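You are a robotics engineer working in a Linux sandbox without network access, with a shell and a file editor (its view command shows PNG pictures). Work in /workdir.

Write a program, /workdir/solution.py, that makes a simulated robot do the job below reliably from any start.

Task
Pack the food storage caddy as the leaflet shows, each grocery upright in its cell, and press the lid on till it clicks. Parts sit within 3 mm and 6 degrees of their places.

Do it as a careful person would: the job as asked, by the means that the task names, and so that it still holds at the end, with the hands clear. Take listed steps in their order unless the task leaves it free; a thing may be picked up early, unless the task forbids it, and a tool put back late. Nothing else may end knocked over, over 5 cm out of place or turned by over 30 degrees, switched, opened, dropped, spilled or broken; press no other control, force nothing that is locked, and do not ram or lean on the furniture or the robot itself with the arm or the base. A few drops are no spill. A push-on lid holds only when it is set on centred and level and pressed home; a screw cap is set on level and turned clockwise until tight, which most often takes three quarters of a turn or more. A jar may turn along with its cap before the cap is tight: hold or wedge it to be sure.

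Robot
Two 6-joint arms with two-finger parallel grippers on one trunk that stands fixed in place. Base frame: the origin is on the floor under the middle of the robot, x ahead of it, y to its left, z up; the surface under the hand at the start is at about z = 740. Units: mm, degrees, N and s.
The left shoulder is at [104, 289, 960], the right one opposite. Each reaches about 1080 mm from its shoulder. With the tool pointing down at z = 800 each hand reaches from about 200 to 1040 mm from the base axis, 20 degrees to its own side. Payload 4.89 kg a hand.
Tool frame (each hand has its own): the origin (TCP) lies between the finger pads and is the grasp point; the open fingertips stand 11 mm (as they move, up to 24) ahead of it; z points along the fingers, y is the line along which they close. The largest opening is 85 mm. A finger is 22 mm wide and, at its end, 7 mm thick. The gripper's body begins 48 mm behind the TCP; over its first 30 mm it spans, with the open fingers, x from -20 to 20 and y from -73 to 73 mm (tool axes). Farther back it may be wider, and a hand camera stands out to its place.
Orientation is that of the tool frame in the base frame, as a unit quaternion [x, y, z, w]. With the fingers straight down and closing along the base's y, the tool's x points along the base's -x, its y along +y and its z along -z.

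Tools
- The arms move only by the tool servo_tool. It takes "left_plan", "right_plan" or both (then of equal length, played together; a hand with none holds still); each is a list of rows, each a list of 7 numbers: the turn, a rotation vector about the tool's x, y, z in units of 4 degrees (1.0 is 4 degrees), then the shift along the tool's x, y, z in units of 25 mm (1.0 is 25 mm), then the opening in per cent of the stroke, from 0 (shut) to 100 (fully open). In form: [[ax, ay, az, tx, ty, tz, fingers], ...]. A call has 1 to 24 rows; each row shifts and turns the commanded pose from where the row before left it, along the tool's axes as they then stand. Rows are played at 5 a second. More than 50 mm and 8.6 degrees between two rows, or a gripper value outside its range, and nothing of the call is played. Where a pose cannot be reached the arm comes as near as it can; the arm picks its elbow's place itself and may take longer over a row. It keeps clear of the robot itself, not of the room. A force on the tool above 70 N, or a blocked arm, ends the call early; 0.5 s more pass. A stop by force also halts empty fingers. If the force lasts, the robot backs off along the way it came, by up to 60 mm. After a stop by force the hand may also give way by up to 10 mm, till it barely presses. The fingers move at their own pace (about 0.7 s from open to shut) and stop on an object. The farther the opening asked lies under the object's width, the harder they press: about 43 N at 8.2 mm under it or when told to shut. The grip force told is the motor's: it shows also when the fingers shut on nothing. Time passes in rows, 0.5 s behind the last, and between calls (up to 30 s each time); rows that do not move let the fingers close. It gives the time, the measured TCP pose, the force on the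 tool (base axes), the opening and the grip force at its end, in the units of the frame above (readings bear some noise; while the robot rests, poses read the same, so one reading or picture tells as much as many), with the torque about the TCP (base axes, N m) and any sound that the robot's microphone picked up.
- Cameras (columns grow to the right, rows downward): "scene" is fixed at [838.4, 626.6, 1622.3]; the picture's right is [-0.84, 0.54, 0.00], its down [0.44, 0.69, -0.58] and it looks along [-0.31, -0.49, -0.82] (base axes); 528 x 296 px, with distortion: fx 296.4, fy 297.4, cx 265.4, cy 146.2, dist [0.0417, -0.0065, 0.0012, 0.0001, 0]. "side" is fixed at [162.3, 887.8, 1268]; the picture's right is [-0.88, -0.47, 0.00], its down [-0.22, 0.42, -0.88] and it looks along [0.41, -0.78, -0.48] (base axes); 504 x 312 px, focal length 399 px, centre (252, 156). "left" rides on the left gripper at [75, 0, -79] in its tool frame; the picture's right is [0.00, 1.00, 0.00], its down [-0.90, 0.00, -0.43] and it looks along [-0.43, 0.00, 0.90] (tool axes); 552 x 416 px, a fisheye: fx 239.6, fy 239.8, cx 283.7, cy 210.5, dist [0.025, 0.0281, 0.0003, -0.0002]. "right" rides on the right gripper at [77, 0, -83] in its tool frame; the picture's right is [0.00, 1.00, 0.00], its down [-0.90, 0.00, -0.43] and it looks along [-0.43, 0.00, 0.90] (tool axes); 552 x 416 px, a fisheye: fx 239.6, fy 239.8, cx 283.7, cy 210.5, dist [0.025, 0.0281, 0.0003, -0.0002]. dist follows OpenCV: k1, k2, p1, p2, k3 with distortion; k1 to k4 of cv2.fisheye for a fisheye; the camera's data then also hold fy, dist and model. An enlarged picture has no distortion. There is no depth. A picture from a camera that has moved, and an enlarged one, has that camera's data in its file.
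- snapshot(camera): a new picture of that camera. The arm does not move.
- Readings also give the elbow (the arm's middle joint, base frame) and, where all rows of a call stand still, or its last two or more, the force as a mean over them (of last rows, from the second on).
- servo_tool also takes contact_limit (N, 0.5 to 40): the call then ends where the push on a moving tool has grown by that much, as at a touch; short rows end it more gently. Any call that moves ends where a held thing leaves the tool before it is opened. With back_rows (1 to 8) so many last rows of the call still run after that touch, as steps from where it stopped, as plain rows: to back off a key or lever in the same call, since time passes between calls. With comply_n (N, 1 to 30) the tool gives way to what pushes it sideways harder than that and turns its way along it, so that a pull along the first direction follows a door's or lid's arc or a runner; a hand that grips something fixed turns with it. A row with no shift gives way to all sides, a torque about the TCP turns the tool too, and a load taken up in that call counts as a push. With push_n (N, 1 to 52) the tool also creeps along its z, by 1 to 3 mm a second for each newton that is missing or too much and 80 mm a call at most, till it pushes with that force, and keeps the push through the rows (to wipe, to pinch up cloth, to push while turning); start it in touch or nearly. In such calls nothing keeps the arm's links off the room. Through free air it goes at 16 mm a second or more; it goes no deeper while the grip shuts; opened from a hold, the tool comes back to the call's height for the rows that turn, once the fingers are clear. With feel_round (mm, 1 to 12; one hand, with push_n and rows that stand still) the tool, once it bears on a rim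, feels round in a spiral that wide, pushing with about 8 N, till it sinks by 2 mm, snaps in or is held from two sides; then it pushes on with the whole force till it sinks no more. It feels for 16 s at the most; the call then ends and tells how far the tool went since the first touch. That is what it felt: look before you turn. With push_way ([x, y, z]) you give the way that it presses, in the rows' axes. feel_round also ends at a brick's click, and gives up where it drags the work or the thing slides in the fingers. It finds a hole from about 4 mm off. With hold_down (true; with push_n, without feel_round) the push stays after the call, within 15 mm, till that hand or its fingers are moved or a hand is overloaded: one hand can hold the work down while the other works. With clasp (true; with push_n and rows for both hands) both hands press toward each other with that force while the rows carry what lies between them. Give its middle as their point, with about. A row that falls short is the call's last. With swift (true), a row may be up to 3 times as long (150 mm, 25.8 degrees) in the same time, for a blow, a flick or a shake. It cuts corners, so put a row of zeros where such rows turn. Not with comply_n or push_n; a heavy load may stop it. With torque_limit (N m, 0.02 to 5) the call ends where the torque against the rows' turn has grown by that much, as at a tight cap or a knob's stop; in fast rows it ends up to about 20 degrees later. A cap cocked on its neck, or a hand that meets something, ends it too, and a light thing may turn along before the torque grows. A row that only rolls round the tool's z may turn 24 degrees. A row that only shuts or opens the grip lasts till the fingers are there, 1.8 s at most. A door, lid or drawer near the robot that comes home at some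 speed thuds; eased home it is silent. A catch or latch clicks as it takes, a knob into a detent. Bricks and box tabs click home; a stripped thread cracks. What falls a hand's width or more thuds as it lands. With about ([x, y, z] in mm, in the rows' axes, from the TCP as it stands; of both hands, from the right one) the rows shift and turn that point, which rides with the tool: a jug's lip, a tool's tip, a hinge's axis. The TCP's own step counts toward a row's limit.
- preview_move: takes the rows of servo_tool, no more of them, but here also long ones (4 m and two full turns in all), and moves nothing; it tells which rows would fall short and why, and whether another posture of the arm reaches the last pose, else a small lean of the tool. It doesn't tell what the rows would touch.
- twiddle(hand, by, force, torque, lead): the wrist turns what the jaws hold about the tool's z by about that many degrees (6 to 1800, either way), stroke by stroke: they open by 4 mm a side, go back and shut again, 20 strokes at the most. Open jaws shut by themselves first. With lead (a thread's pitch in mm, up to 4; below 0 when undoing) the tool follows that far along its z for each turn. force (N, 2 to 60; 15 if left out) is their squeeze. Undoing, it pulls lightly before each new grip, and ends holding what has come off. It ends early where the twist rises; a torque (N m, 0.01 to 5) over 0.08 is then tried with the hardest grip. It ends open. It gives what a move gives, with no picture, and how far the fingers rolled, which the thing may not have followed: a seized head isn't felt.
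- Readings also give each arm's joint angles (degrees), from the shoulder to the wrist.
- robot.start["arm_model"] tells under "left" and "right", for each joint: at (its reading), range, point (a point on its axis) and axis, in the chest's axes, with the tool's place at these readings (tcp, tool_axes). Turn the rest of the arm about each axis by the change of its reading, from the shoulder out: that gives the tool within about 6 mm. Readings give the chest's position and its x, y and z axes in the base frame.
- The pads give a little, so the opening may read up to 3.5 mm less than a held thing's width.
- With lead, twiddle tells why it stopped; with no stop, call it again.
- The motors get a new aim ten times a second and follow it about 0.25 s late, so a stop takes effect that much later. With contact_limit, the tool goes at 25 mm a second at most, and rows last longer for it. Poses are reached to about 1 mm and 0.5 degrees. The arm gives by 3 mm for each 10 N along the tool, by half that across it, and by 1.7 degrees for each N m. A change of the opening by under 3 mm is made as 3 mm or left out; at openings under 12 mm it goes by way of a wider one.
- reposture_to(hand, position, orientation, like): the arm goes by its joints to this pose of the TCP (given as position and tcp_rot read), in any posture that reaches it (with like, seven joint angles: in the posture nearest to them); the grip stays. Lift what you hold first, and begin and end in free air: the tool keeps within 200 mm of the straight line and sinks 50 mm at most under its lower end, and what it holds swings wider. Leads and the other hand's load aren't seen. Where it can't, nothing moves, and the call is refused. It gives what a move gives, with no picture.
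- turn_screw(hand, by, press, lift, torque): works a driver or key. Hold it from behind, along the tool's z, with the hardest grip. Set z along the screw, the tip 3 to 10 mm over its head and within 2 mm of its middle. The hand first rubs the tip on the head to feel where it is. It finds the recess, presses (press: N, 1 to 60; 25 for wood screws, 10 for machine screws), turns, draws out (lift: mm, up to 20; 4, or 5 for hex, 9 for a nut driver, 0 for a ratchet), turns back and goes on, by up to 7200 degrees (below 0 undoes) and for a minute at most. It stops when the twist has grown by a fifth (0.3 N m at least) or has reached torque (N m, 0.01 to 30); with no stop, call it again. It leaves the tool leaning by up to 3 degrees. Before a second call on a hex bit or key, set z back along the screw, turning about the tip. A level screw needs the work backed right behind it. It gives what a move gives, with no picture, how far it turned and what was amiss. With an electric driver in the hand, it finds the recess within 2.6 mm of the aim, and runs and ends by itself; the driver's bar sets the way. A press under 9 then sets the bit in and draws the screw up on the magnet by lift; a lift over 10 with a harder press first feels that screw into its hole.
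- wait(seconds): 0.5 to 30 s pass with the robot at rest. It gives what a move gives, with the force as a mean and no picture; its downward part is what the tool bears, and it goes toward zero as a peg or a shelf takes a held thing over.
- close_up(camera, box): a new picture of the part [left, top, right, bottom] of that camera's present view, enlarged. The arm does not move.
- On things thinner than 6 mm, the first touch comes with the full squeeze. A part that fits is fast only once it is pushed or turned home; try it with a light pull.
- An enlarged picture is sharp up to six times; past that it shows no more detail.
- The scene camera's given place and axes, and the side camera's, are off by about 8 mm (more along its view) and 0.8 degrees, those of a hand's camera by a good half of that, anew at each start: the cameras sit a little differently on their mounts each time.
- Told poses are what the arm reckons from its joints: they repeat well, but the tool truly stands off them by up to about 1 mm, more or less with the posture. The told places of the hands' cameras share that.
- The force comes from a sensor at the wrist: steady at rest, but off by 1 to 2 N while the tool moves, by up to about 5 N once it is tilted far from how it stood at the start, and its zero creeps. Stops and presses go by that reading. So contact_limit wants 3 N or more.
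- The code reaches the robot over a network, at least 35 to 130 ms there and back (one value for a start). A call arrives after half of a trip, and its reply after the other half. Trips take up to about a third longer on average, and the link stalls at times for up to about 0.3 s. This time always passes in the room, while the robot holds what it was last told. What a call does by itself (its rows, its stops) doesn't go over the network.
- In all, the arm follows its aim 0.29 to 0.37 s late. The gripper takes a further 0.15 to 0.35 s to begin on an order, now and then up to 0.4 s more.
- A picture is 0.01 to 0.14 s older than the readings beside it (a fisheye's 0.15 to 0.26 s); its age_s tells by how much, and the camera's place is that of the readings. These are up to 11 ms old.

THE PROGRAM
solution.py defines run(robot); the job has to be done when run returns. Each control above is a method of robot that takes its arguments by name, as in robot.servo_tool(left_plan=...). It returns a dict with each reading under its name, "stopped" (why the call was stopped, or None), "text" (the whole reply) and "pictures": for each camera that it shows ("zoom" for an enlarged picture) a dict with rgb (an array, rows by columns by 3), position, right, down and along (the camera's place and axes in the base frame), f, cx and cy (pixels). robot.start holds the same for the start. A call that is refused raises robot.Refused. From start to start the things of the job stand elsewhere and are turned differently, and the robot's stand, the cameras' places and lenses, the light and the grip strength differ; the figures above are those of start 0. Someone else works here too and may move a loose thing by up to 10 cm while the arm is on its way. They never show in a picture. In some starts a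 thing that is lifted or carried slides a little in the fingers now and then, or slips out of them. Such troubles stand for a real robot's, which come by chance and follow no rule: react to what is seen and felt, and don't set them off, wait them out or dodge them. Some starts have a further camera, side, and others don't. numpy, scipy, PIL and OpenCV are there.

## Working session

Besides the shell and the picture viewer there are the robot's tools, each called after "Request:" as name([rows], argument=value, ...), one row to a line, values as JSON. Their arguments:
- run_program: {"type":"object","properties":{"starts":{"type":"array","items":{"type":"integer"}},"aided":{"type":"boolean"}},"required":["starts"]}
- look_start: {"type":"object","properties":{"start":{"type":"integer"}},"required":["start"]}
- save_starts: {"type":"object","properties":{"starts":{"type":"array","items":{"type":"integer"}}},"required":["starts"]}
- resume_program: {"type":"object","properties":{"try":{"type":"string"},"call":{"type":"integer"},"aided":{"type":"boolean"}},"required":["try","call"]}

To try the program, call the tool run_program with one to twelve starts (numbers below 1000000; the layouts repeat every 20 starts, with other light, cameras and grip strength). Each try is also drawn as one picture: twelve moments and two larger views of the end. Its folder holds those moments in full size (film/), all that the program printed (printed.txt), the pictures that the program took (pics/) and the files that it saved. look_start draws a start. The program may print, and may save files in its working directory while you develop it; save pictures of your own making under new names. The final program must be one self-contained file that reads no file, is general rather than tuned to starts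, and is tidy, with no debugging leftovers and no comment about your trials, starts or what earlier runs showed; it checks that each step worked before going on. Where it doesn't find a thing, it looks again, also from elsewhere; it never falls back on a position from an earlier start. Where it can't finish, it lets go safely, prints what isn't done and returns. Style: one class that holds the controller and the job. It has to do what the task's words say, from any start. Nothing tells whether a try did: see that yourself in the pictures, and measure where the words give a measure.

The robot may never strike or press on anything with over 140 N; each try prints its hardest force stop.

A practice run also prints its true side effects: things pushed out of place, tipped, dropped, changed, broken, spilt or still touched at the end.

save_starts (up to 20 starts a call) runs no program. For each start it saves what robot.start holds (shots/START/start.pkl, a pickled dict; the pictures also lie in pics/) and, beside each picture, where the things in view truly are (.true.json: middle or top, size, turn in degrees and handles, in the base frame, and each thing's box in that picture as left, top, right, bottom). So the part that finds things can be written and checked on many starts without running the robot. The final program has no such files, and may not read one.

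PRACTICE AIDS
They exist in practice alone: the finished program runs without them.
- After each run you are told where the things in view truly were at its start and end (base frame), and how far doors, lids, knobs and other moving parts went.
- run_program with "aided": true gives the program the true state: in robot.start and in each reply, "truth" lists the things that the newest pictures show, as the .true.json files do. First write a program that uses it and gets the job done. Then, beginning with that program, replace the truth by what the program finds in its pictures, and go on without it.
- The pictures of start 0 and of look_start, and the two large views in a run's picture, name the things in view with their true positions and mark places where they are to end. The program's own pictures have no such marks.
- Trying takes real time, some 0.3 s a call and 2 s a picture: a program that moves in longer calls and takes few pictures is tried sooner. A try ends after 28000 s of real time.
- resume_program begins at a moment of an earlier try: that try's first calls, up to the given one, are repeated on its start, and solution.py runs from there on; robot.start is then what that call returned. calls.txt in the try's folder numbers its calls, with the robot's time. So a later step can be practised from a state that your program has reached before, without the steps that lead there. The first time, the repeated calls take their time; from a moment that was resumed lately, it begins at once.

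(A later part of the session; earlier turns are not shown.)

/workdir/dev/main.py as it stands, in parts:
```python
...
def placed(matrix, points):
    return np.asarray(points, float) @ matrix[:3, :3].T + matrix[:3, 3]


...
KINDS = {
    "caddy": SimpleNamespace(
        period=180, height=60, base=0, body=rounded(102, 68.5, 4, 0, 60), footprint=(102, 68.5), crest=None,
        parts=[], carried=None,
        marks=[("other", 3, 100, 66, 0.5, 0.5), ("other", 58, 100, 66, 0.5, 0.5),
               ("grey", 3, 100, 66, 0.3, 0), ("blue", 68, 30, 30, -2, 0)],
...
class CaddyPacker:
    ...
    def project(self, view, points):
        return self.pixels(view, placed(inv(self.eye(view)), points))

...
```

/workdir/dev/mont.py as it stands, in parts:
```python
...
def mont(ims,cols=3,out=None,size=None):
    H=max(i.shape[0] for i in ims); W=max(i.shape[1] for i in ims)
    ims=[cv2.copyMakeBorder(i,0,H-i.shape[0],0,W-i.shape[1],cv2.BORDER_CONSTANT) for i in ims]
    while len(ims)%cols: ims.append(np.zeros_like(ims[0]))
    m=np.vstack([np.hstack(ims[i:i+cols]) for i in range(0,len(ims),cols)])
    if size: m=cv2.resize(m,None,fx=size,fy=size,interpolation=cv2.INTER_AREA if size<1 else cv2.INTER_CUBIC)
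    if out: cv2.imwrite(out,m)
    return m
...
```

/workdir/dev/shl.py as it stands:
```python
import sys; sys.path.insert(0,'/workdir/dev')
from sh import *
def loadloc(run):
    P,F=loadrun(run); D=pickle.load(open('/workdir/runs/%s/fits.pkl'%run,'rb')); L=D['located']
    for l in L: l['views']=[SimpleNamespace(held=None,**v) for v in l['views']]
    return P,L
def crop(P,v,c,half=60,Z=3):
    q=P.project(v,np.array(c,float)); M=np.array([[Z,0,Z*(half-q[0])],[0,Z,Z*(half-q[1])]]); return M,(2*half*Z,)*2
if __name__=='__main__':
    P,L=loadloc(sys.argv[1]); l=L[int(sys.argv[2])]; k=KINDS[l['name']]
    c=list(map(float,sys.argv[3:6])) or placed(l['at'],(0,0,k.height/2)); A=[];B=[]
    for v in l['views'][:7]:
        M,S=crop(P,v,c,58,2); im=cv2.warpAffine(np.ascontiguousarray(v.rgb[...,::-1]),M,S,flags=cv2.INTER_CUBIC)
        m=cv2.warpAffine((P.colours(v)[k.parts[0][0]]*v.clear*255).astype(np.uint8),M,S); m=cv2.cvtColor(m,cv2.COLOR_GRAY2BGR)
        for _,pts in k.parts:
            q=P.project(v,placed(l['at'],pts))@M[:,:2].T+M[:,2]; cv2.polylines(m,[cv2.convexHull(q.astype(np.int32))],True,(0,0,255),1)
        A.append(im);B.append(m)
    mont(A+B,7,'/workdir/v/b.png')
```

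```bash
cd /workdir && cat > dev/shl2.py <<'EOF'
import sys; sys.path.insert(0,'/workdir/dev')
from shl import *
A=[]
for a in sys.argv[1:]:
    run,i=a.split(':'); P,L=loadloc(run); l=L[int(i)]; k=KINDS[l['name']]; c=placed(l['at'],(0,0,k.height/2))
    for j in (0,1,5,6):
        v=l['views'][j]; M,S=crop(P,v,c,100,2); im=cv2.warpAffine(np.ascontiguousarray(v.rgb[...,::-1]),M,S,flags=cv2.INTER_CUBIC)
        for _,pts in k.parts:
            q=P.project(v,placed(l['at'],pts))@M[:,:2].T+M[:,2]; cv2.polylines(im,[cv2.convexHull(q.astype(np.int32))],True,(0,255,255),1)
        A.append(im)
mont(A,4,'/workdir/v/b.png')
EOF
python dev/shl2.py 018_start3:1 018_start12:1 018_start27:1; for r in 3 12 27; do grep -A5 -m1 RETRIEVE runs/018_start$r/log.txt | grep -v TEXT | cut -c1-175; done
```

```text
[101]  RETRIEVE long partition cost 5.1 left tilt 26 roll -113 grip [-6.  0. 78.] [ 0.26 -0.   -0.97] gape 23 room 1.4
[102]   mv l [727.7 305.6 910. ] yaw -105.6  e [-0.2 -0.3 -0.1] [ 0.3  0.1 -0. ] F [0.5, -0.3, -0.7] w 84.8 0.1 t 172.1 
[103]   mv l [727.7 305.6 889.7] yaw -105.6 {'opening': 23} e [ 0.  -0.8 -0.3] [ 0.5  0.1 -0.1] F [0.5, -0.7, -0.4] w 22.8 0.1 t 174.2 
[104]   mv l [745.6 284.3 832. ] yaw -105.6 {'contact_limit': 5} e [  0.3  -0.6 -10.1] [ 0.5  0.1 -0.1] F [1.0, -0.1, 0.3] w 22.8 0.1 t 178.2 STOP stopped in row 17 (left hand
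[105]   mv l [730.5 302.3 880.7] yaw -105.6  e [-0.1 -0.6  0.3] [-0.2  0.   0.1] F [1.3, -0.4, -0.8] w 22.8 0.1 t 179.5 
[92]  RETRIEVE long partition cost 10.0 left tilt 0 roll -48 grip [ -1. -18.  72.] [ 0.06  0.93 -0.35] gape 44.0 room 3.1
[93]   mv l [765.4 194.3 910. ] yaw -55.4  e [ 0.2 -0.6  0.1] [ 0.3 -0.3 -0.1] F [-0.3, -0.1, 0.0] w 84.8 0.1 t 155.3 
[94]   mv l [765.4 194.3 868.4] yaw -55.4 {'opening': 44.0} e [ 0.2 -0.8 -0.2] [-0.1  0.1 -0.2] F [0.3, -0.2, -0.3] w 43.9 0.0 t 157.3 
[95]   mv l [765.4 194.3 804.4] yaw -55.4 {'contact_limit': 5} e [ -0.4  -0.3 -12. ] [-0.2 -0.  -0.2] F [0.4, 1.0, 1.0] w 43.9 0.4 t 160.9 STOP stopped in row 15 (left hand): 
[96]   mv l [765.4 194.3 858.4] yaw -55.4  e [0.3 0.3 0.3] [-0.1  0.1 -0.2] F [0.0, 0.0, -0.5] w 43.9 0.1 t 162.2 
[92]  RETRIEVE long partition cost 17.2 left tilt 0 roll 38 grip [  2. -13.  76.] [-0.1   0.82 -0.56] gape 44.0 room -1.1
[93]   mv l [699.5 150.9 910. ] yaw 26.7  e [ 1.3  0.3 -0.7] [-0.3 -0.2 -0.1] F [0.4, 0.0, 0.8] w 85.3 0.0 t 154.0 
[94]   mv l [699.5 150.9 875.1] yaw 26.7 {'opening': 44.0} e [ 0.6  0.3 -0.4] [-0.2 -0.1 -0.1] F [0.8, -0.1, -0.2] w 44.4 0.1 t 155.5 
[95]   mv l [699.5 150.9 811.1] yaw 26.7 {'contact_limit': 5} e [  0.3   0.3 -25.2] [-0.4  0.  -0.1] F [0.5, -0.1, 0.9] w 44.4 0.1 t 158.5 STOP stopped in row 12 (left hand): 
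[96]   mv l [699.5 150.9 865.1] yaw 26.7  e [ 0.8  0.2 -0. ] [-0.  -0.4  0.5] F [1.5, -0.2, -0.7] w 44.4 0.1 t 159.6 
```

View /workdir/v/b.png

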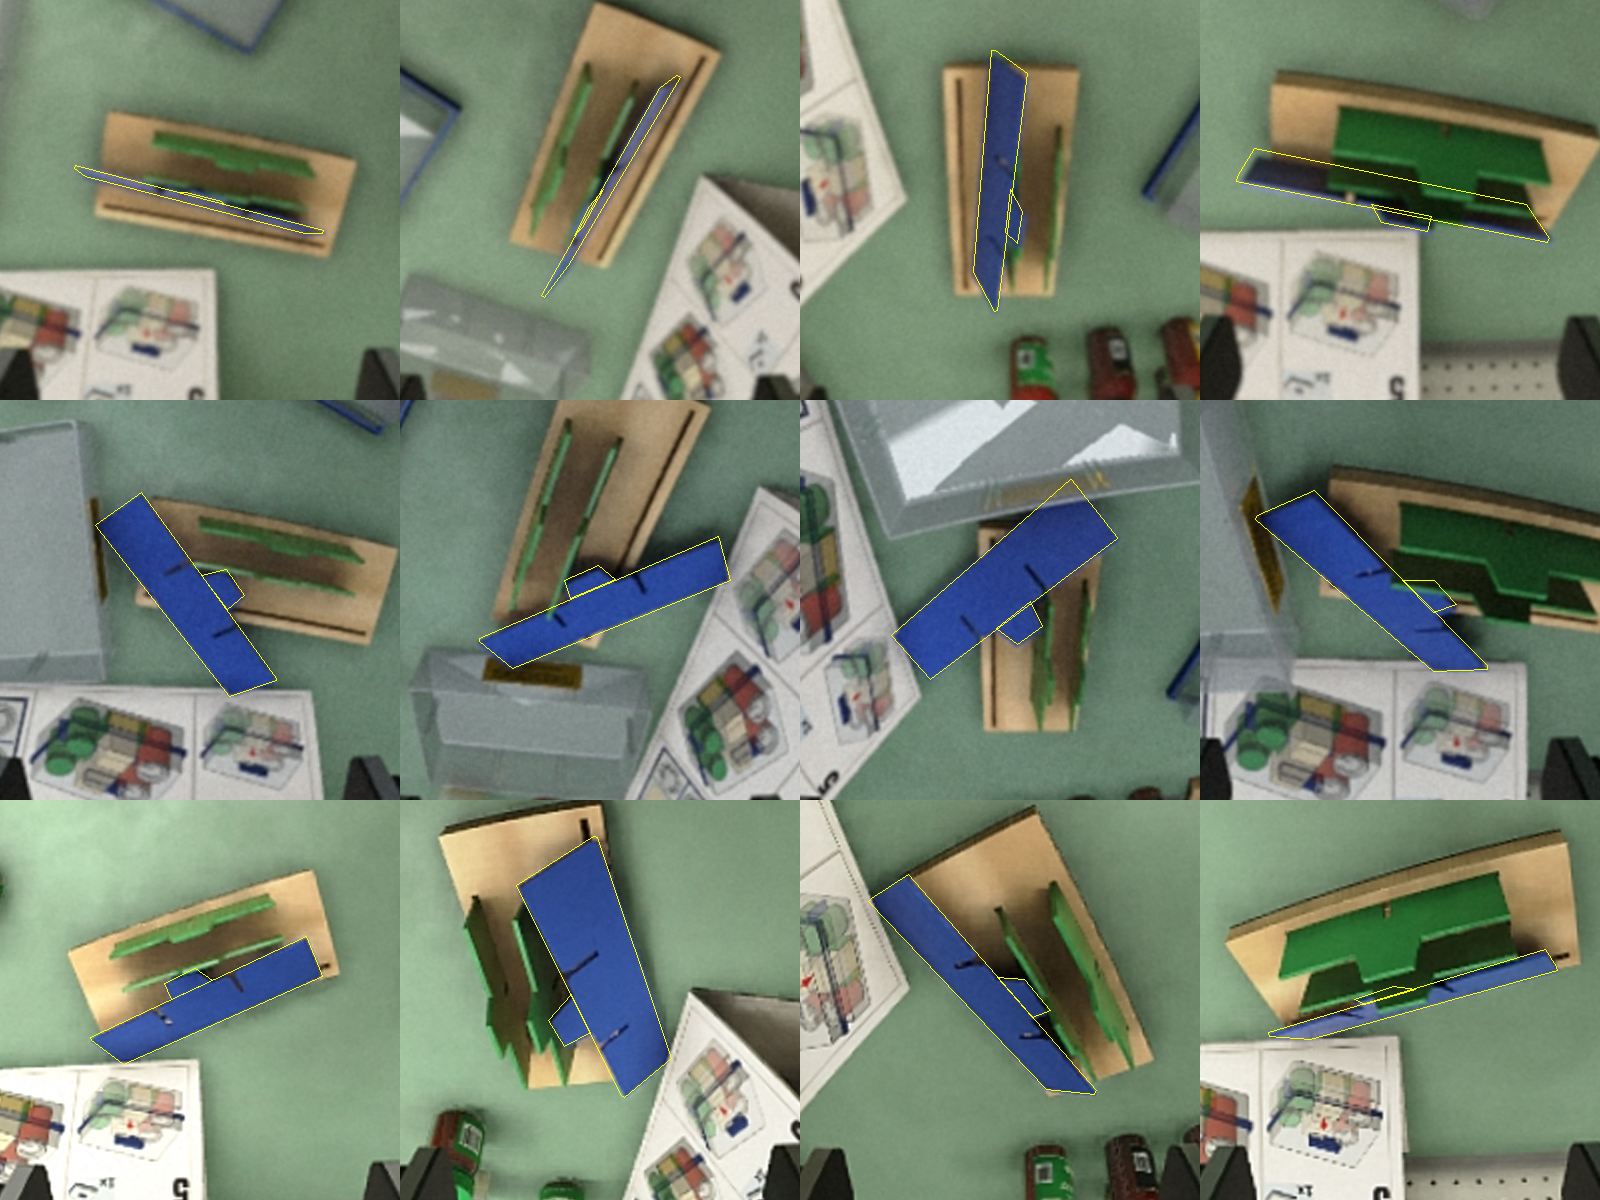

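```bash
cd /workdir && awk -F'[][]' '($2>=242 && $2<=247) || ($2>=276 && $2<=317)' runs/018_start21/log.txt | grep -v -E "TEXT|FIT" | cut -c1-165 | awk 'NR<8 || NR>26' | head -40; echo; grep -B3 -E 'LOST' runs/018_start21/log.txt | awk -F'[][]' '$2>385 && $2<470' | cut -c1-200
```

```text
[242]  LOCATE 1 can 0.22 [449.  31. 787.] tilt 1 err [-0.  0.  0.] true tilt 0
[242] SEARCHED can fallen [449.  31. 787.] tilt 1 err [-0.  0.  0.] true tilt 0
[242]  RETRIEVE can cost -0.9 left tilt 1 roll -85 grip [ 0.  0. 82.] [ 0. -0. -1.] gape 72 room 5.7
[243]   mv r [ 450. -560. 1100.] yaw -0.0 {'opening': 85.3} e [-1.5 -0.1  0.2] [-0.3 -0.1 -0.5] F [-0.6, -0.3, 0.1] w 85.1 0.0 t 366.9 
[244]   mv l [450.4  31.8 910. ] yaw -116.0  e [0.3 0.7 1. ] [-0.1  0.4 -0.4] F [-0.4, 0.1, -0.3] w 85.1 0.0 t 371.4 
[245]   mv l [450.4  31.8 896.3] yaw -116.0 {'opening': 72} e [0.5 0.7 0.7] [-0.1  0.4 -0.4] F [-0.4, 0.2, 0.3] w 71.9 0.1 t 372.9 
[246]   mv l [449.8  31.3 832.3] yaw -116.0 {'contact_limit': 5} e [ 1.   1.4 -7.2] [-0.2  0.4 -0.4] F [-0.2, 0.0, 1.0] w 71.9 0.0 t 376.9 STOP stopped in row 17 (le
[295]   mv r [458.1  32.4 843.9] yaw 18.5  e [ 0.9  1.4 -0. ] [-0.2 -0.1 -0.6] F [-0.5, -0.3, -1.8] w 52.1 21.0 t 466.5 
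[296]   mv r [459.1  31.7 843.8] yaw 18.1  e [ 1.   1.5 -0.7] [-0.3 -0.1 -0.5] F [-0.1, 0.1, -1.8] w 52.1 21.0 t 467.5 
[297]   mv r [459.4  31.4 843.4] yaw 18.0  e [ 1.5  2.  -0.5] [-0.5 -0.2 -0.6] F [0.0, 0.0, -2.0] w 52.1 20.9 t 468.6 
[298]   mv r [459.4  31.4 843.4] yaw 18.0  e [-0.3 -0.2  0.5] [0.4 0.3 0.2] F [-0.4, -0.1, -2.7] w 52.1 21.0 t 469.6 
[299]   mv r [458.3  32.2 844. ] yaw 18.5  e [-1.1 -0.   0.5] [ 0.2 -0.1  0.1] F [-0.2, -0.1, -2.1] w 52.1 21.4 t 470.6 
[300]   mv r [458.1  32.4 826.9] yaw 18.5 {'contact_limit': 5} e [-0.7 -0.3  0.5] [ 0.4  0.  -0. ] F [-0.9, -0.7, 1.8] w 52.1 21.7 t 472.3 
[301]   mv r [458.1  32.4 817.9] yaw 18.5 {'contact_limit': 4} e [-0.9 -0.2 -8.8] [0.5 0.2 0.1] F [-0.5, 0.2, -1.7] w 52.1 21.1 t 473.4 STOP stopped in row 3 (right 
[301] short 2.844798233843676
[302]   mv r [459.   32.5 826.7] yaw 18.4 {'opening': 62} e [0. 0. 0.] [-0. -0. -0.] F [-0.5, 0.3, 0.3] w 62.4 0.0 t 475.3 
[303]   mv r [459.   32.5 875.7] yaw 18.4  e [ 0.3 -0.2  0.4] [-0. -0. -0.] F [-0.8, 0.2, -0.1] w 62.4 0.0 t 476.7 
[304]   mv r [459.   32.5 875.7] yaw 18.4 {'opening': 85.3} e [ 0.4 -0.2  0.2] [-0. -0. -0.] F [-0.6, 0.3, -0.2] w 85.1 0.1 t 478.8 
[306] RESULT can [ 1.08 -1.08  0.14] [0.09 0.16 0.52]
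[307]   mv r [459.   32.5 910. ] yaw 18.4  e [ 0.6 -0.2  0.1] [-0. -0. -0.] F [-0.3, 0.3, -0.1] w 85.1 0.0 t 480.9 
[307]  plan can [779. -54.] -> [485.68  91.75] cost 0.51 right take -0 lean 0
[308]   mv r [779.  -54.  917.5] yaw -0.0 {'opening': 85.3} e [ 0.6 -1.   0.6] [-0.1 -0.1  0.1] F [-0.4, 0.3, -0.6] w 85.1 0.1 t 483.6 
[310]   mv r [782.4 -53.2 858.5] yaw -0.0 {'opening': 85.3} e [ 0.3 -0.9  0.4] [-0.1 -0.1  0.1] F [0.3, -0.3, -0.7] w 85.1 0.0 t 485.4 
[312]   mv r [782.5 -53.1 858.5] yaw -0.0 {'opening': 72} e [ 0.4 -1.   0.3] [-0.1 -0.1  0.1] F [0.2, -0.3, -0.5] w 72.3 0.0 t 487.8 
[313]    MOVED tomato paste can [798.  35. 783.] yaw -158.0 tilt 0 nearest before 89 tool at [782.1 -54.1 858.2]
[313]   mv r [782.5 -53.1 822.5] yaw -0.0 {'contact_limit': 6} e [ 0.4 -1.1 -0. ] [-0.1 -0.1  0.1] F [-0.6, -0.3, 0.5] w 72.3 0.0 t 490.3 
[314]   mv r [782.5 -53.1 822.5] yaw -0.0 {'opening': 43} e [ 0.4 -1.1 -0. ] [-0.1 -0.1  0.1] F [-0.4, -0.6, 0.4] w 43.2 0.0 t 492.2 
[315]   mv r [782.5 -53.1 822.5] yaw -0.0 {'opening': 72} e [ 0.4 -1.1 -0. ] [-0.1 -0.1  0.1] F [-0.4, -0.2, 0.4] w 72.3 0.1 t 494.0 
[316]   mv r [782.5 -53.1 862.5] yaw -0.0  e [ 0.3 -1.3  0.4] [-0.1 -0.1  0.1] F [-1.1, -0.2, 0.0] w 72.3 0.0 t 495.2 
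[316] SETBACK the can was not caught by the fingers
[317]   mv r [782.5 -53.1 910. ] yaw -0.0  e [ 0.7 -1.3  0.1] [-0.1 -0.2  0.1] F [-0.2, 0.0, -0.2] w 72.3 0.0 t 496.3 
[317] SEARCH can [782.55 -53.13 740.21]

[393]   mv l [798.9  40.9 822.5] yaw -7.2 {'opening': 43} e [ 0.7 -0.6  0.4] [ 0.2  0.2 -0.3] F [-0.5, 0.0, 0.1] w 51.2 25.5 t 628.8 
[394]   mv l [798.9  40.9 842.5] yaw -7.2  e [ 0.5 -0.7  0.8] [ 0.1  0.2 -0.3] F [-0.2, 0.1, -2.7] w 51.2 25.9 t 629.8 
[395]    KEY heard thud
[395]    LOST [798.93  40.92 947.48] [798.9  40.9 947. ] stopped in row 4 (left hand): the held thing left the tool; the commanded pose is now the measured one 40.9 thud
[429]   mv l [807.   39.1 822.5] yaw 2.8 {'contact_limit': 6} e [0.3 0.5 0.1] [-0.1 -0.  -0.2] F [-0.4, -0.4, -0.1] w 72.3 0.0 t 689.0 
[430]   mv l [807.   39.1 822.5] yaw 2.8 {'opening': 43} e [0.4 0.4 0.1] [-0.1 -0.  -0.2] F [-0.5, -0.5, 0.0] w 52.1 20.3 t 690.9 
[431]   mv l [807.   39.1 842.5] yaw 2.8  e [0.3 0.6 0.7] [-0.1  0.1 -0.2] F [-0.2, -0.3, -3.0] w 52.1 20.7 t 691.9 
[432]    LOST [806.97  39.11 947.48] [806.9  39.2 948.2] stopped in row 4 (left hand): the held thing left the tool; the commanded pose is now the measured one 43.2 None
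```

```bash
cd /workdir && ls && ls dev && wc -l dev/main.py && sed -n 1,330p dev/main.py
```

```text
__pycache__
dev
pics
runs
shots
solution.py
start0
v
a1.py
a2.py
a3.py
a4.py
a5.py
a6.py
a7.py
allfit.py
b1.py
b2.py
b3.py
b4.py
ba.py
base.py
c1.py
c2.py
c3.py
c4.py
cad0.py
cad1.py
cadv.py
drops.py
ev.sh
fin.py
loc.py
main.py
main_v1.py
main_v2.py
main_v3.py
mk.sh
mont.py
refit.py
runloc.sh
sh.py
shl.py
shl2.py
summ.py
t1.py
t2.py
t3.py
t4.py
tail.py
tr.py
x_drop.py
x_pinch.py
x_rec.py
x_slip.py
1258 dev/main.py
"""Packs the food storage caddy as its leaflet shows and presses the lid on.

Units are mm, degrees and N. A pose is a 4 x 4 matrix in the base frame. A thing's own
frame lies in the middle of its foot, with x along its length and z up.
"""
from contextlib import suppress
from itertools import combinations, product
from types import SimpleNamespace

import cv2
import numpy as np
from numpy.linalg import inv, norm
from scipy.optimize import least_squares
from scipy.spatial.distance import cdist
from scipy.spatial.transform import Rotation


def pose(position=(0, 0, 0), turn=(0, 0, 0)):
    matrix = np.eye(4)
    matrix[:3, :3] = Rotation.from_rotvec(turn, degrees=True).as_matrix()
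    matrix[:3, 3] = position
    return matrix


def downward(position, yaw=0, lean=0):
    """A tool pose with the fingers down; a lean tips them away from the camera's side."""
    return pose(position, (0, 0, yaw)) @ pose(turn=(0, 180 - lean, 0))


def raised(matrix, by):
    return pose((0, 0, by)) @ matrix


def placed(matrix, points):
    return np.asarray(points, float) @ matrix[:3, :3].T + matrix[:3, 3]


def turn_of(matrix):
    return Rotation.from_matrix(matrix[:3, :3]).as_rotvec(degrees=True)


def yaw_of(matrix):
    return np.degrees(np.arctan2(-matrix[0, 1], matrix[1, 1]))


def tilt_of(matrix):
    """How far a pose's z is off the vertical, whether it points up or down."""
    return np.degrees(np.arccos(min(1, abs(matrix[2, 2]))))


def wrapped(angle, period=360):
    return (angle + period / 2) % period - period / 2


def apart(first, second):
    return norm(first[:2, 3] - second[:2, 3])


def upright(matrix, yaw):
    return pose(matrix[:3, 3], (0, 0, yaw))


def levelled(matrix):
    return upright(matrix, yaw_of(matrix))


def outside(x, y, yaw, half_x, half_y):
    """How far points lie outside a turned rectangle, or a disc if half_y is None."""
    if half_y is None:
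        return np.hypot(x, y) - half_x
    turned = (x + 1j * y) * np.exp(-1j * np.radians(yaw))
    return np.maximum(abs(turned.real) - half_x, abs(turned.imag) - half_y)


def fingertip(gap):
    """How far the fingertips stand ahead of the TCP at this opening."""
    return np.interp(gap, (0, 25, 51, 70, STROKE), (23.8, 23.3, 20.7, 16.5, 10.8))


def box(xs, ys, zs):
    return np.array(list(product(xs, ys, zs)), float)


def rounded(half_x, half_y, radius, *heights):
    """Points round a rectangle with rounded corners, at each of the heights."""
    angles = np.radians(np.arange(0, 360, 7.5 if radius > 10 else 22.5) + 3.75)
    way = np.c_[np.cos(angles), np.sin(angles)]
    rim = way * radius + np.sign(way) * (half_x - radius, half_y - radius)
    return np.vstack([np.c_[rim, np.full(len(rim), z)] for z in heights])


def circles(radius, *heights):
    return rounded(radius, radius, radius, *heights)


def top_edges(*spans):
    """The upper faces of a partition: its tab and, on both sides, the spans of its body."""
    sides = [box(np.multiply(span, side), (-1.5, 1.5), [50]) for span in spans for side in (1, -1)]
    return [box((-13, 13), (-1.5, 1.5), [70])] + sides


def plate(colour, half):
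    """The body and the tab of a partition."""
    return [(colour, box((-half, half), (-1.5, 1.5), (0, 50))),
            (colour, np.r_[box((-18, 18), [0], [50]), box((-13, 13), [0], [70])])]


def gripper(gap):
    """Points on the fingers, the body and the camera of a hand, in its tool frame."""
    half, tip = gap / 2, fingertip(gap)
    side = np.r_[box(np.linspace(-11, 11, 5), (half, half + 7), np.linspace(-10, tip, 6)),
                 box((-18, 0, 18), (half + 2, half + 12, half + 22), [-15]),
                 box((-20, 0, 20), (half + 12, half + 32), [-40]),
                 box((-20, 0, 20), (0, 25, 50, 73), (-48, -78)),
                 box((50, 75, 100), (0, 25), (-55, -100))]
    return np.r_[side, side * (1, -1, 1), circles(45, -100, -150, -200)[::4]]


def lettering(word, width, height):
    """A word as it is printed, at four pixels to the millimetre."""
    image = cv2.putText(np.zeros((60, 400), np.uint8), word, (5, 45), cv2.FONT_HERSHEY_SIMPLEX, 1.5, 255, 5)
    x, y, w, h = cv2.boundingRect(image)
    image = cv2.resize(image[y:y + h, x:x + w], (4 * width, 4 * height), interpolation=cv2.INTER_AREA)
    return cv2.GaussianBlur(np.pad(image, 8).astype(np.float32), (0, 0), 1.5)


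SIDE = {"left": 1, "right": -1}
OTHER = {"left": "right", "right": "left"}
TABLE = 740.0
CARRY = 125.0           # height of a carried thing's foot over the table
FLOOR = 4.0             # thickness of the caddy's floor
TAB = 34.0              # width of a partition's tab
STROKE = 85.3
MEETING = (480, 0, 1010)    # where one hand passes a thing to the other
ATTEMPTS = 12

# An outline is found where its tint (weights of red, green and blue, each relative to the
# table's) falls by about its contrast from the inside to the outside.
GREEN = ((-1, 1, 0), 0.2)
BLUE = ((0, -1, 1), 0.2)
RED = ((1, -1, 0), 0.15)
CREAM = ((1, 0, 0), 0.3)
FROSTED = ((0.5, -0.7, 0.5), 0.06)
ANY = (None, 0.25)

# marks: how a thing is told from afar, as (colour, height, half length, half width or None
#   for a disc, weight of that patch, weight against the same colour round it).
# parts: convex point sets with their colours, by which it is told however it lies.
# outlines: convex point sets with their tints, by which it is measured from near.
# crest: the footprint of what stands up over its body.
# period: the turn after which it is the same again; 0 for a round thing.
# depth: how far below its top the fingertips take it; gape: their opening on the way there.
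KINDS = {
    "caddy": SimpleNamespace(
        period=180, height=60, base=0, body=rounded(102, 68.5, 4, 0, 60), footprint=(102, 68.5), crest=None,
        parts=[], carried=None,
        marks=[("other", 3, 100, 66, 0.5, 0.5), ("other", 58, 100, 66, 0.5, 0.5),
               ("grey", 3, 100, 66, 0.3, 0), ("blue", 68, 30, 30, -2, 0)],
        outlines=[(rounded(102, 68.5, 4, 58.6), FROSTED), (rounded(102, 68.5, 4, 1, 58.6), FROSTED)]),
    "long partition": SimpleNamespace(
        period=180, height=70, base=5, body=box((-97.5, 97.5), (-1.5, 1.5), (0, 50)), footprint=(97.5, 1.5),
        crest=(18, 1.5), width=3, depth=15, gape=20, free=14, parts=plate("blue", 97.5),
        marks=[("blue", 45, 95, 2, 1, 1), ("wood", 17, 95, 20, 0.5, 0)],
        outlines=[(face, BLUE) for face in top_edges((18, 29), (38, 97.5))], carried=None),
    "short partition": SimpleNamespace(
        period=180, height=70, base=5, body=box((-64, 64), (-1.5, 1.5), (0, 50)), footprint=(64, 1.5),
        crest=(18, 1.5), width=3, depth=15, gape=20, free=14, parts=plate("green", 64),
        marks=[("green", 45, 62, 2, 1, 1), ("wood", 17, 95, 20, 1, 0)],
        outlines=[(face, GREEN) for face in top_edges((18, 64))], carried=None),
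    "saltine stack": SimpleNamespace(
        period=90, height=86, base=0, body=rounded(24.5, 24.5, 3, 0, 86), footprint=(24.3, 24.3),
        crest=None, width=48.5, depth=24, gape=70, free=58,
        parts=[("cream", box((-24, 24), (-24, 24), (0.5, 85.5)))],
        marks=[("cream", 86, 22, 22, 0.6, 0), ("cream", 40, 22, 22, 0.4, 0),
               ("other", 86, 22, 22, 0, 0.7), ("red", 35, 26, None, -2, 0)],
        outlines=[(np.r_[rounded(24.3, 24.3, 3, 83), rounded(22, 22, 2, 86)], CREAM)],
        carried=[(np.r_[rounded(24.3, 24.3, 3, 3, 83), rounded(22, 22, 2, 86)], ANY)]),
    "can": SimpleNamespace(
        period=0, height=86, base=0, body=circles(26, 0, 86), footprint=(26.2, None),
        crest=None, width=52, depth=24, gape=72, free=62,
        parts=[("red", circles(26, 5, 68)[::3]), ("cream", circles(26, 68, 82)[::3])],
        marks=[("grey", 86, 23, None, 0.7, 0.7), ("red", 35, 26, None, 2, 0)],
        outlines=[(circles(26.4, 86), ANY), (circles(25.9, 68), GREEN), (circles(25.9, 5.2, 68), RED)],
        carried=[(circles(25.9, 68), GREEN), (circles(25.9, 5.2, 68), RED)]),
    "jar": SimpleNamespace(
        period=0, height=80, base=0, body=circles(26, 0, 80), footprint=(26, None),
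        crest=None, width=49, depth=18, gape=70, free=59,
        parts=[("green", circles(25, 64, 80)[::3]), ("red or green", circles(25.5, 1, 79)[::3]),
               ("red", circles(25, 1, 60)[::3])],
        marks=[("green", 80, 22, None, 1, 1)],
        outlines=[(circles(24.4, 79), GREEN)],
        carried=[(np.r_[circles(24.5, 79), circles(25.6, 64)], GREEN)]),
    "lid": SimpleNamespace(
        period=180, height=74, base=0, body=rounded(106, 72.5, 4, 0, 52), footprint=(106, 72.5),
        crest=(35, 7), width=13, depth=18, gape=40, free=35,
        parts=3 * [("blue", box((-34, 34), (-6.5, 6.5), (51, 73)))]
        + [("other", np.r_[box((-106, 106), (-72, 72), [1]), box((-102, 102), (-68, 68), [50])])],
        marks=[("blue", 68, 31, 5, 0.7, 0.7), ("grey", 45, 95, 62, 0.4, 0)],
        outlines=[(np.r_[rounded(34.5, 6.8, 3, 51.2, 70.5), rounded(32.5, 4.8, 2, 73.5)], BLUE)], carried=None),
}
RACK = SimpleNamespace(body=box((-105, 105), (-53, 53), (0, 16)), footprint=(105, 53), crest=None)

# The leaflet, in the caddy's frame (its label is on the -y wall): each part's foot, and the
# yaw of the hand that sets it there clear of the partitions' tabs.
LEAFLET = [
    ("long partition", (0, 0, FLOOR), 0),
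    ("short partition", (-33.5, 0, FLOOR), 90),
    ("short partition", (33.5, 0, FLOOR), 90),
    ("saltine stack", (0, -33.5, FLOOR), 90),
    ("saltine stack", (0, 33.5, FLOOR), 90),
    ("can", (-67, -33.5, FLOOR), 45),
    ("can", (-67, 33.5, FLOOR), -45),
    ("jar", (67, -33.5, FLOOR), -45),
    ("jar", (67, 33.5, FLOOR), 45),
    ("lid", (0, 0, 51), 0),
]

# How far a fit may take a thing from its guess: along and about its own x, y and z.
STEADY = np.array([2.5, 2.5, 1.5, 0.1, 0.1, 1])
STANDING = np.array([10, 10, 1.5, 0.1, 0.1, 6])
LEANING = np.array([15, 8, 1.5, 4, 0.5, 4])
SEATED = np.array([6, 6, 4, 1, 1, 4])
HELD = np.array([3, 1, 14, 0.3, 0.4, 1])
EDGE_ON = np.array([3, 1, 0.1, 0.3, 0.1, 1])
ASKEW = np.array([8, 1, 14, 1, 15, 2])
FACE_ON = np.array([16, 1, 14, 1, 15, 2])
OFFERED = np.array([12, 6, 3, 4, 4, 4])

# Distance, yaw and lean of the views that are taken round a spot.
STEEP = [(420, 0, 0), (330, -70, 0), (290, -35, -15), (330, 0, -25), (290, 35, -15), (330, 70, 0), (330, 0, 20)]
ASLANT = [(420, 0, 0), (330, -80, 20), (300, -40, 10), (330, 0, -35), (300, 40, 10), (330, 80, 20), (330, 0, 25)]


class CaddyPacker:
    def __init__(self, robot):
        self.robot = robot
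        self.setbacks = (RuntimeError, robot.Refused)
        self.reading = robot.start
        self.aim = {hand: self.tool(hand) for hand in SIDE}
        self.opening = dict.fromkeys(SIDE, STROKE)
        self.hand = None
        self.held = None
        self.heard = ""
        self.things = []
        self.caddy = self.rack = None
        self.lens, self.bracket, self.mount, self.table_colour = {}, {}, {}, {}
        for hand in SIDE:
            picture = robot.start["pictures"][hand]
            self.lens[hand] = self.view_of(picture, hand)
            told = self.lens[hand].told
            self.bracket[hand] = inv(self.tool(hand)) @ told
            self.mount[hand] = pose(placed(inv(told), picture["position"]))

    # ---------------------------------------------------------------- moving

    def tool(self, hand):
        turn = Rotation.from_quat(self.reading[hand + "_tcp_rot"]).as_rotvec(degrees=True)
        return pose(self.reading[hand + "_position"], turn)

    def wrist(self, hand, tool):
        """At this tool pose: how much farther the arm could stretch, and the roll of its last joint."""
        shoulder = np.add(self.reading["chest position"], self.robot.start["arm_model"][hand]["point"][0])
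        centre = tool[:3, 3] - 242 * tool[:3, 2] - shoulder
        bearing = np.arctan2(centre[1], centre[0]) + SIDE[hand] * np.arcsin(134 / max(134, norm(centre[:2])))
        link = np.cross(tool[:3, 2], (-np.sin(bearing), np.cos(bearing), 0))
        link /= norm(link)
        x, y, _ = -link @ tool[:3, :3]
        return SimpleNamespace(spare=817 - norm(centre - 100 * link), roll=np.degrees(np.arctan2(y, x)))

    def move(self, goal, opening=None, step=45, rest=0, **options):
        """Takes the working hand straight to a pose; tells why it stopped short, if it did."""
        hand, start = self.hand, self.aim[self.hand]
        if opening is not None:
            self.opening[hand] = opening
        fingers = float(np.clip(100 * self.opening[hand] / STROKE, 0, 100))
        shift, turn = goal[:3, 3] - start[:3, 3], turn_of(inv(start) @ goal)
        count = max(1, int(np.ceil(max(norm(shift) / step, norm(turn) / 8))))
        rows = []
        for i in range(count):
            axes = (start @ pose(turn=turn * i / count))[:3, :3]
            rows.append([*(turn / count / 4).tolist(), *(shift @ axes / count / 25).tolist(), fingers])
        rows += [[0, 0, 0, 0, 0, 0, fingers]] * rest
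        for i in range(0, len(rows), 24):
            self.reading = self.robot.servo_tool(**{hand + "_plan": rows[i:i + 24]}, **options)
            self.heard += str(self.reading.get("heard") or "")
            stopped = self.reading["stopped"]
            if not stopped and "out of reach" in self.reading["text"]:
                stopped = "out of reach"
            if stopped:
                break
        error = inv(goal) @ self.tool(hand)
        astray = stopped or norm(error[:3, 3]) > 2.5 or norm(turn_of(error)) > 0.8
        self.aim[hand] = self.tool(hand) if astray else goal
        if self.held and (self.reading[hand + "_gripper_width"] < self.held.span - 1.5 or "left the tool" in str(stopped)):
            raise self.mislaid(self.let_go(), "slipped out of the fingers")
        return stopped

    def go(self, goal, roughly=False, **options):
        """A move through free air, which has to get there or, roughly, as near as the arm can."""
        for _ in range(2):
            stopped = self.move(goal, **options)
            if stopped and not (roughly and stopped == "out of reach"):
                raise RuntimeError(f"the {self.hand} hand did not get through ({stopped.split(';')[0]})")
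            if stopped or self.aim[self.hand] is goal:
                break

    def settle(self, goal):
        """Goes to a pose and takes out the servo's remaining error."""
        self.go(goal, rest=1)
        for _ in range(3):
            error = inv(self.tool(self.hand)) @ goal
            if norm(error[:2, 3]) < 0.35 and norm(turn_of(error)) < 0.2:
                break
            self.go(self.aim[self.hand] @ pose(0.7 * error[:3, 3], 0.7 * turn_of(error)), rest=1)

    def level(self):
        """The height from which on the hand and its load pass over all things."""
        return TABLE + CARRY + (max(45, self.held.grip[2, 3]) if self.held else 45)

    def rise(self):
        start = self.aim[self.hand]
        if start[2, 3] < self.level() - 5:
            self.move(raised(start, self.level() - start[2, 3]), step=25)

    def travel(self, goal, **options):
        """Goes to a pose over the tops of all things, and the wrist by way of its middle."""
        far = apart(self.aim[self.hand], goal) > 15 or norm(turn_of(inv(self.aim[self.hand]) @ goal)) > 15
        if far:
            self.rise()
        over = raised(goal, max(0, self.level() - goal[2, 3]))
```

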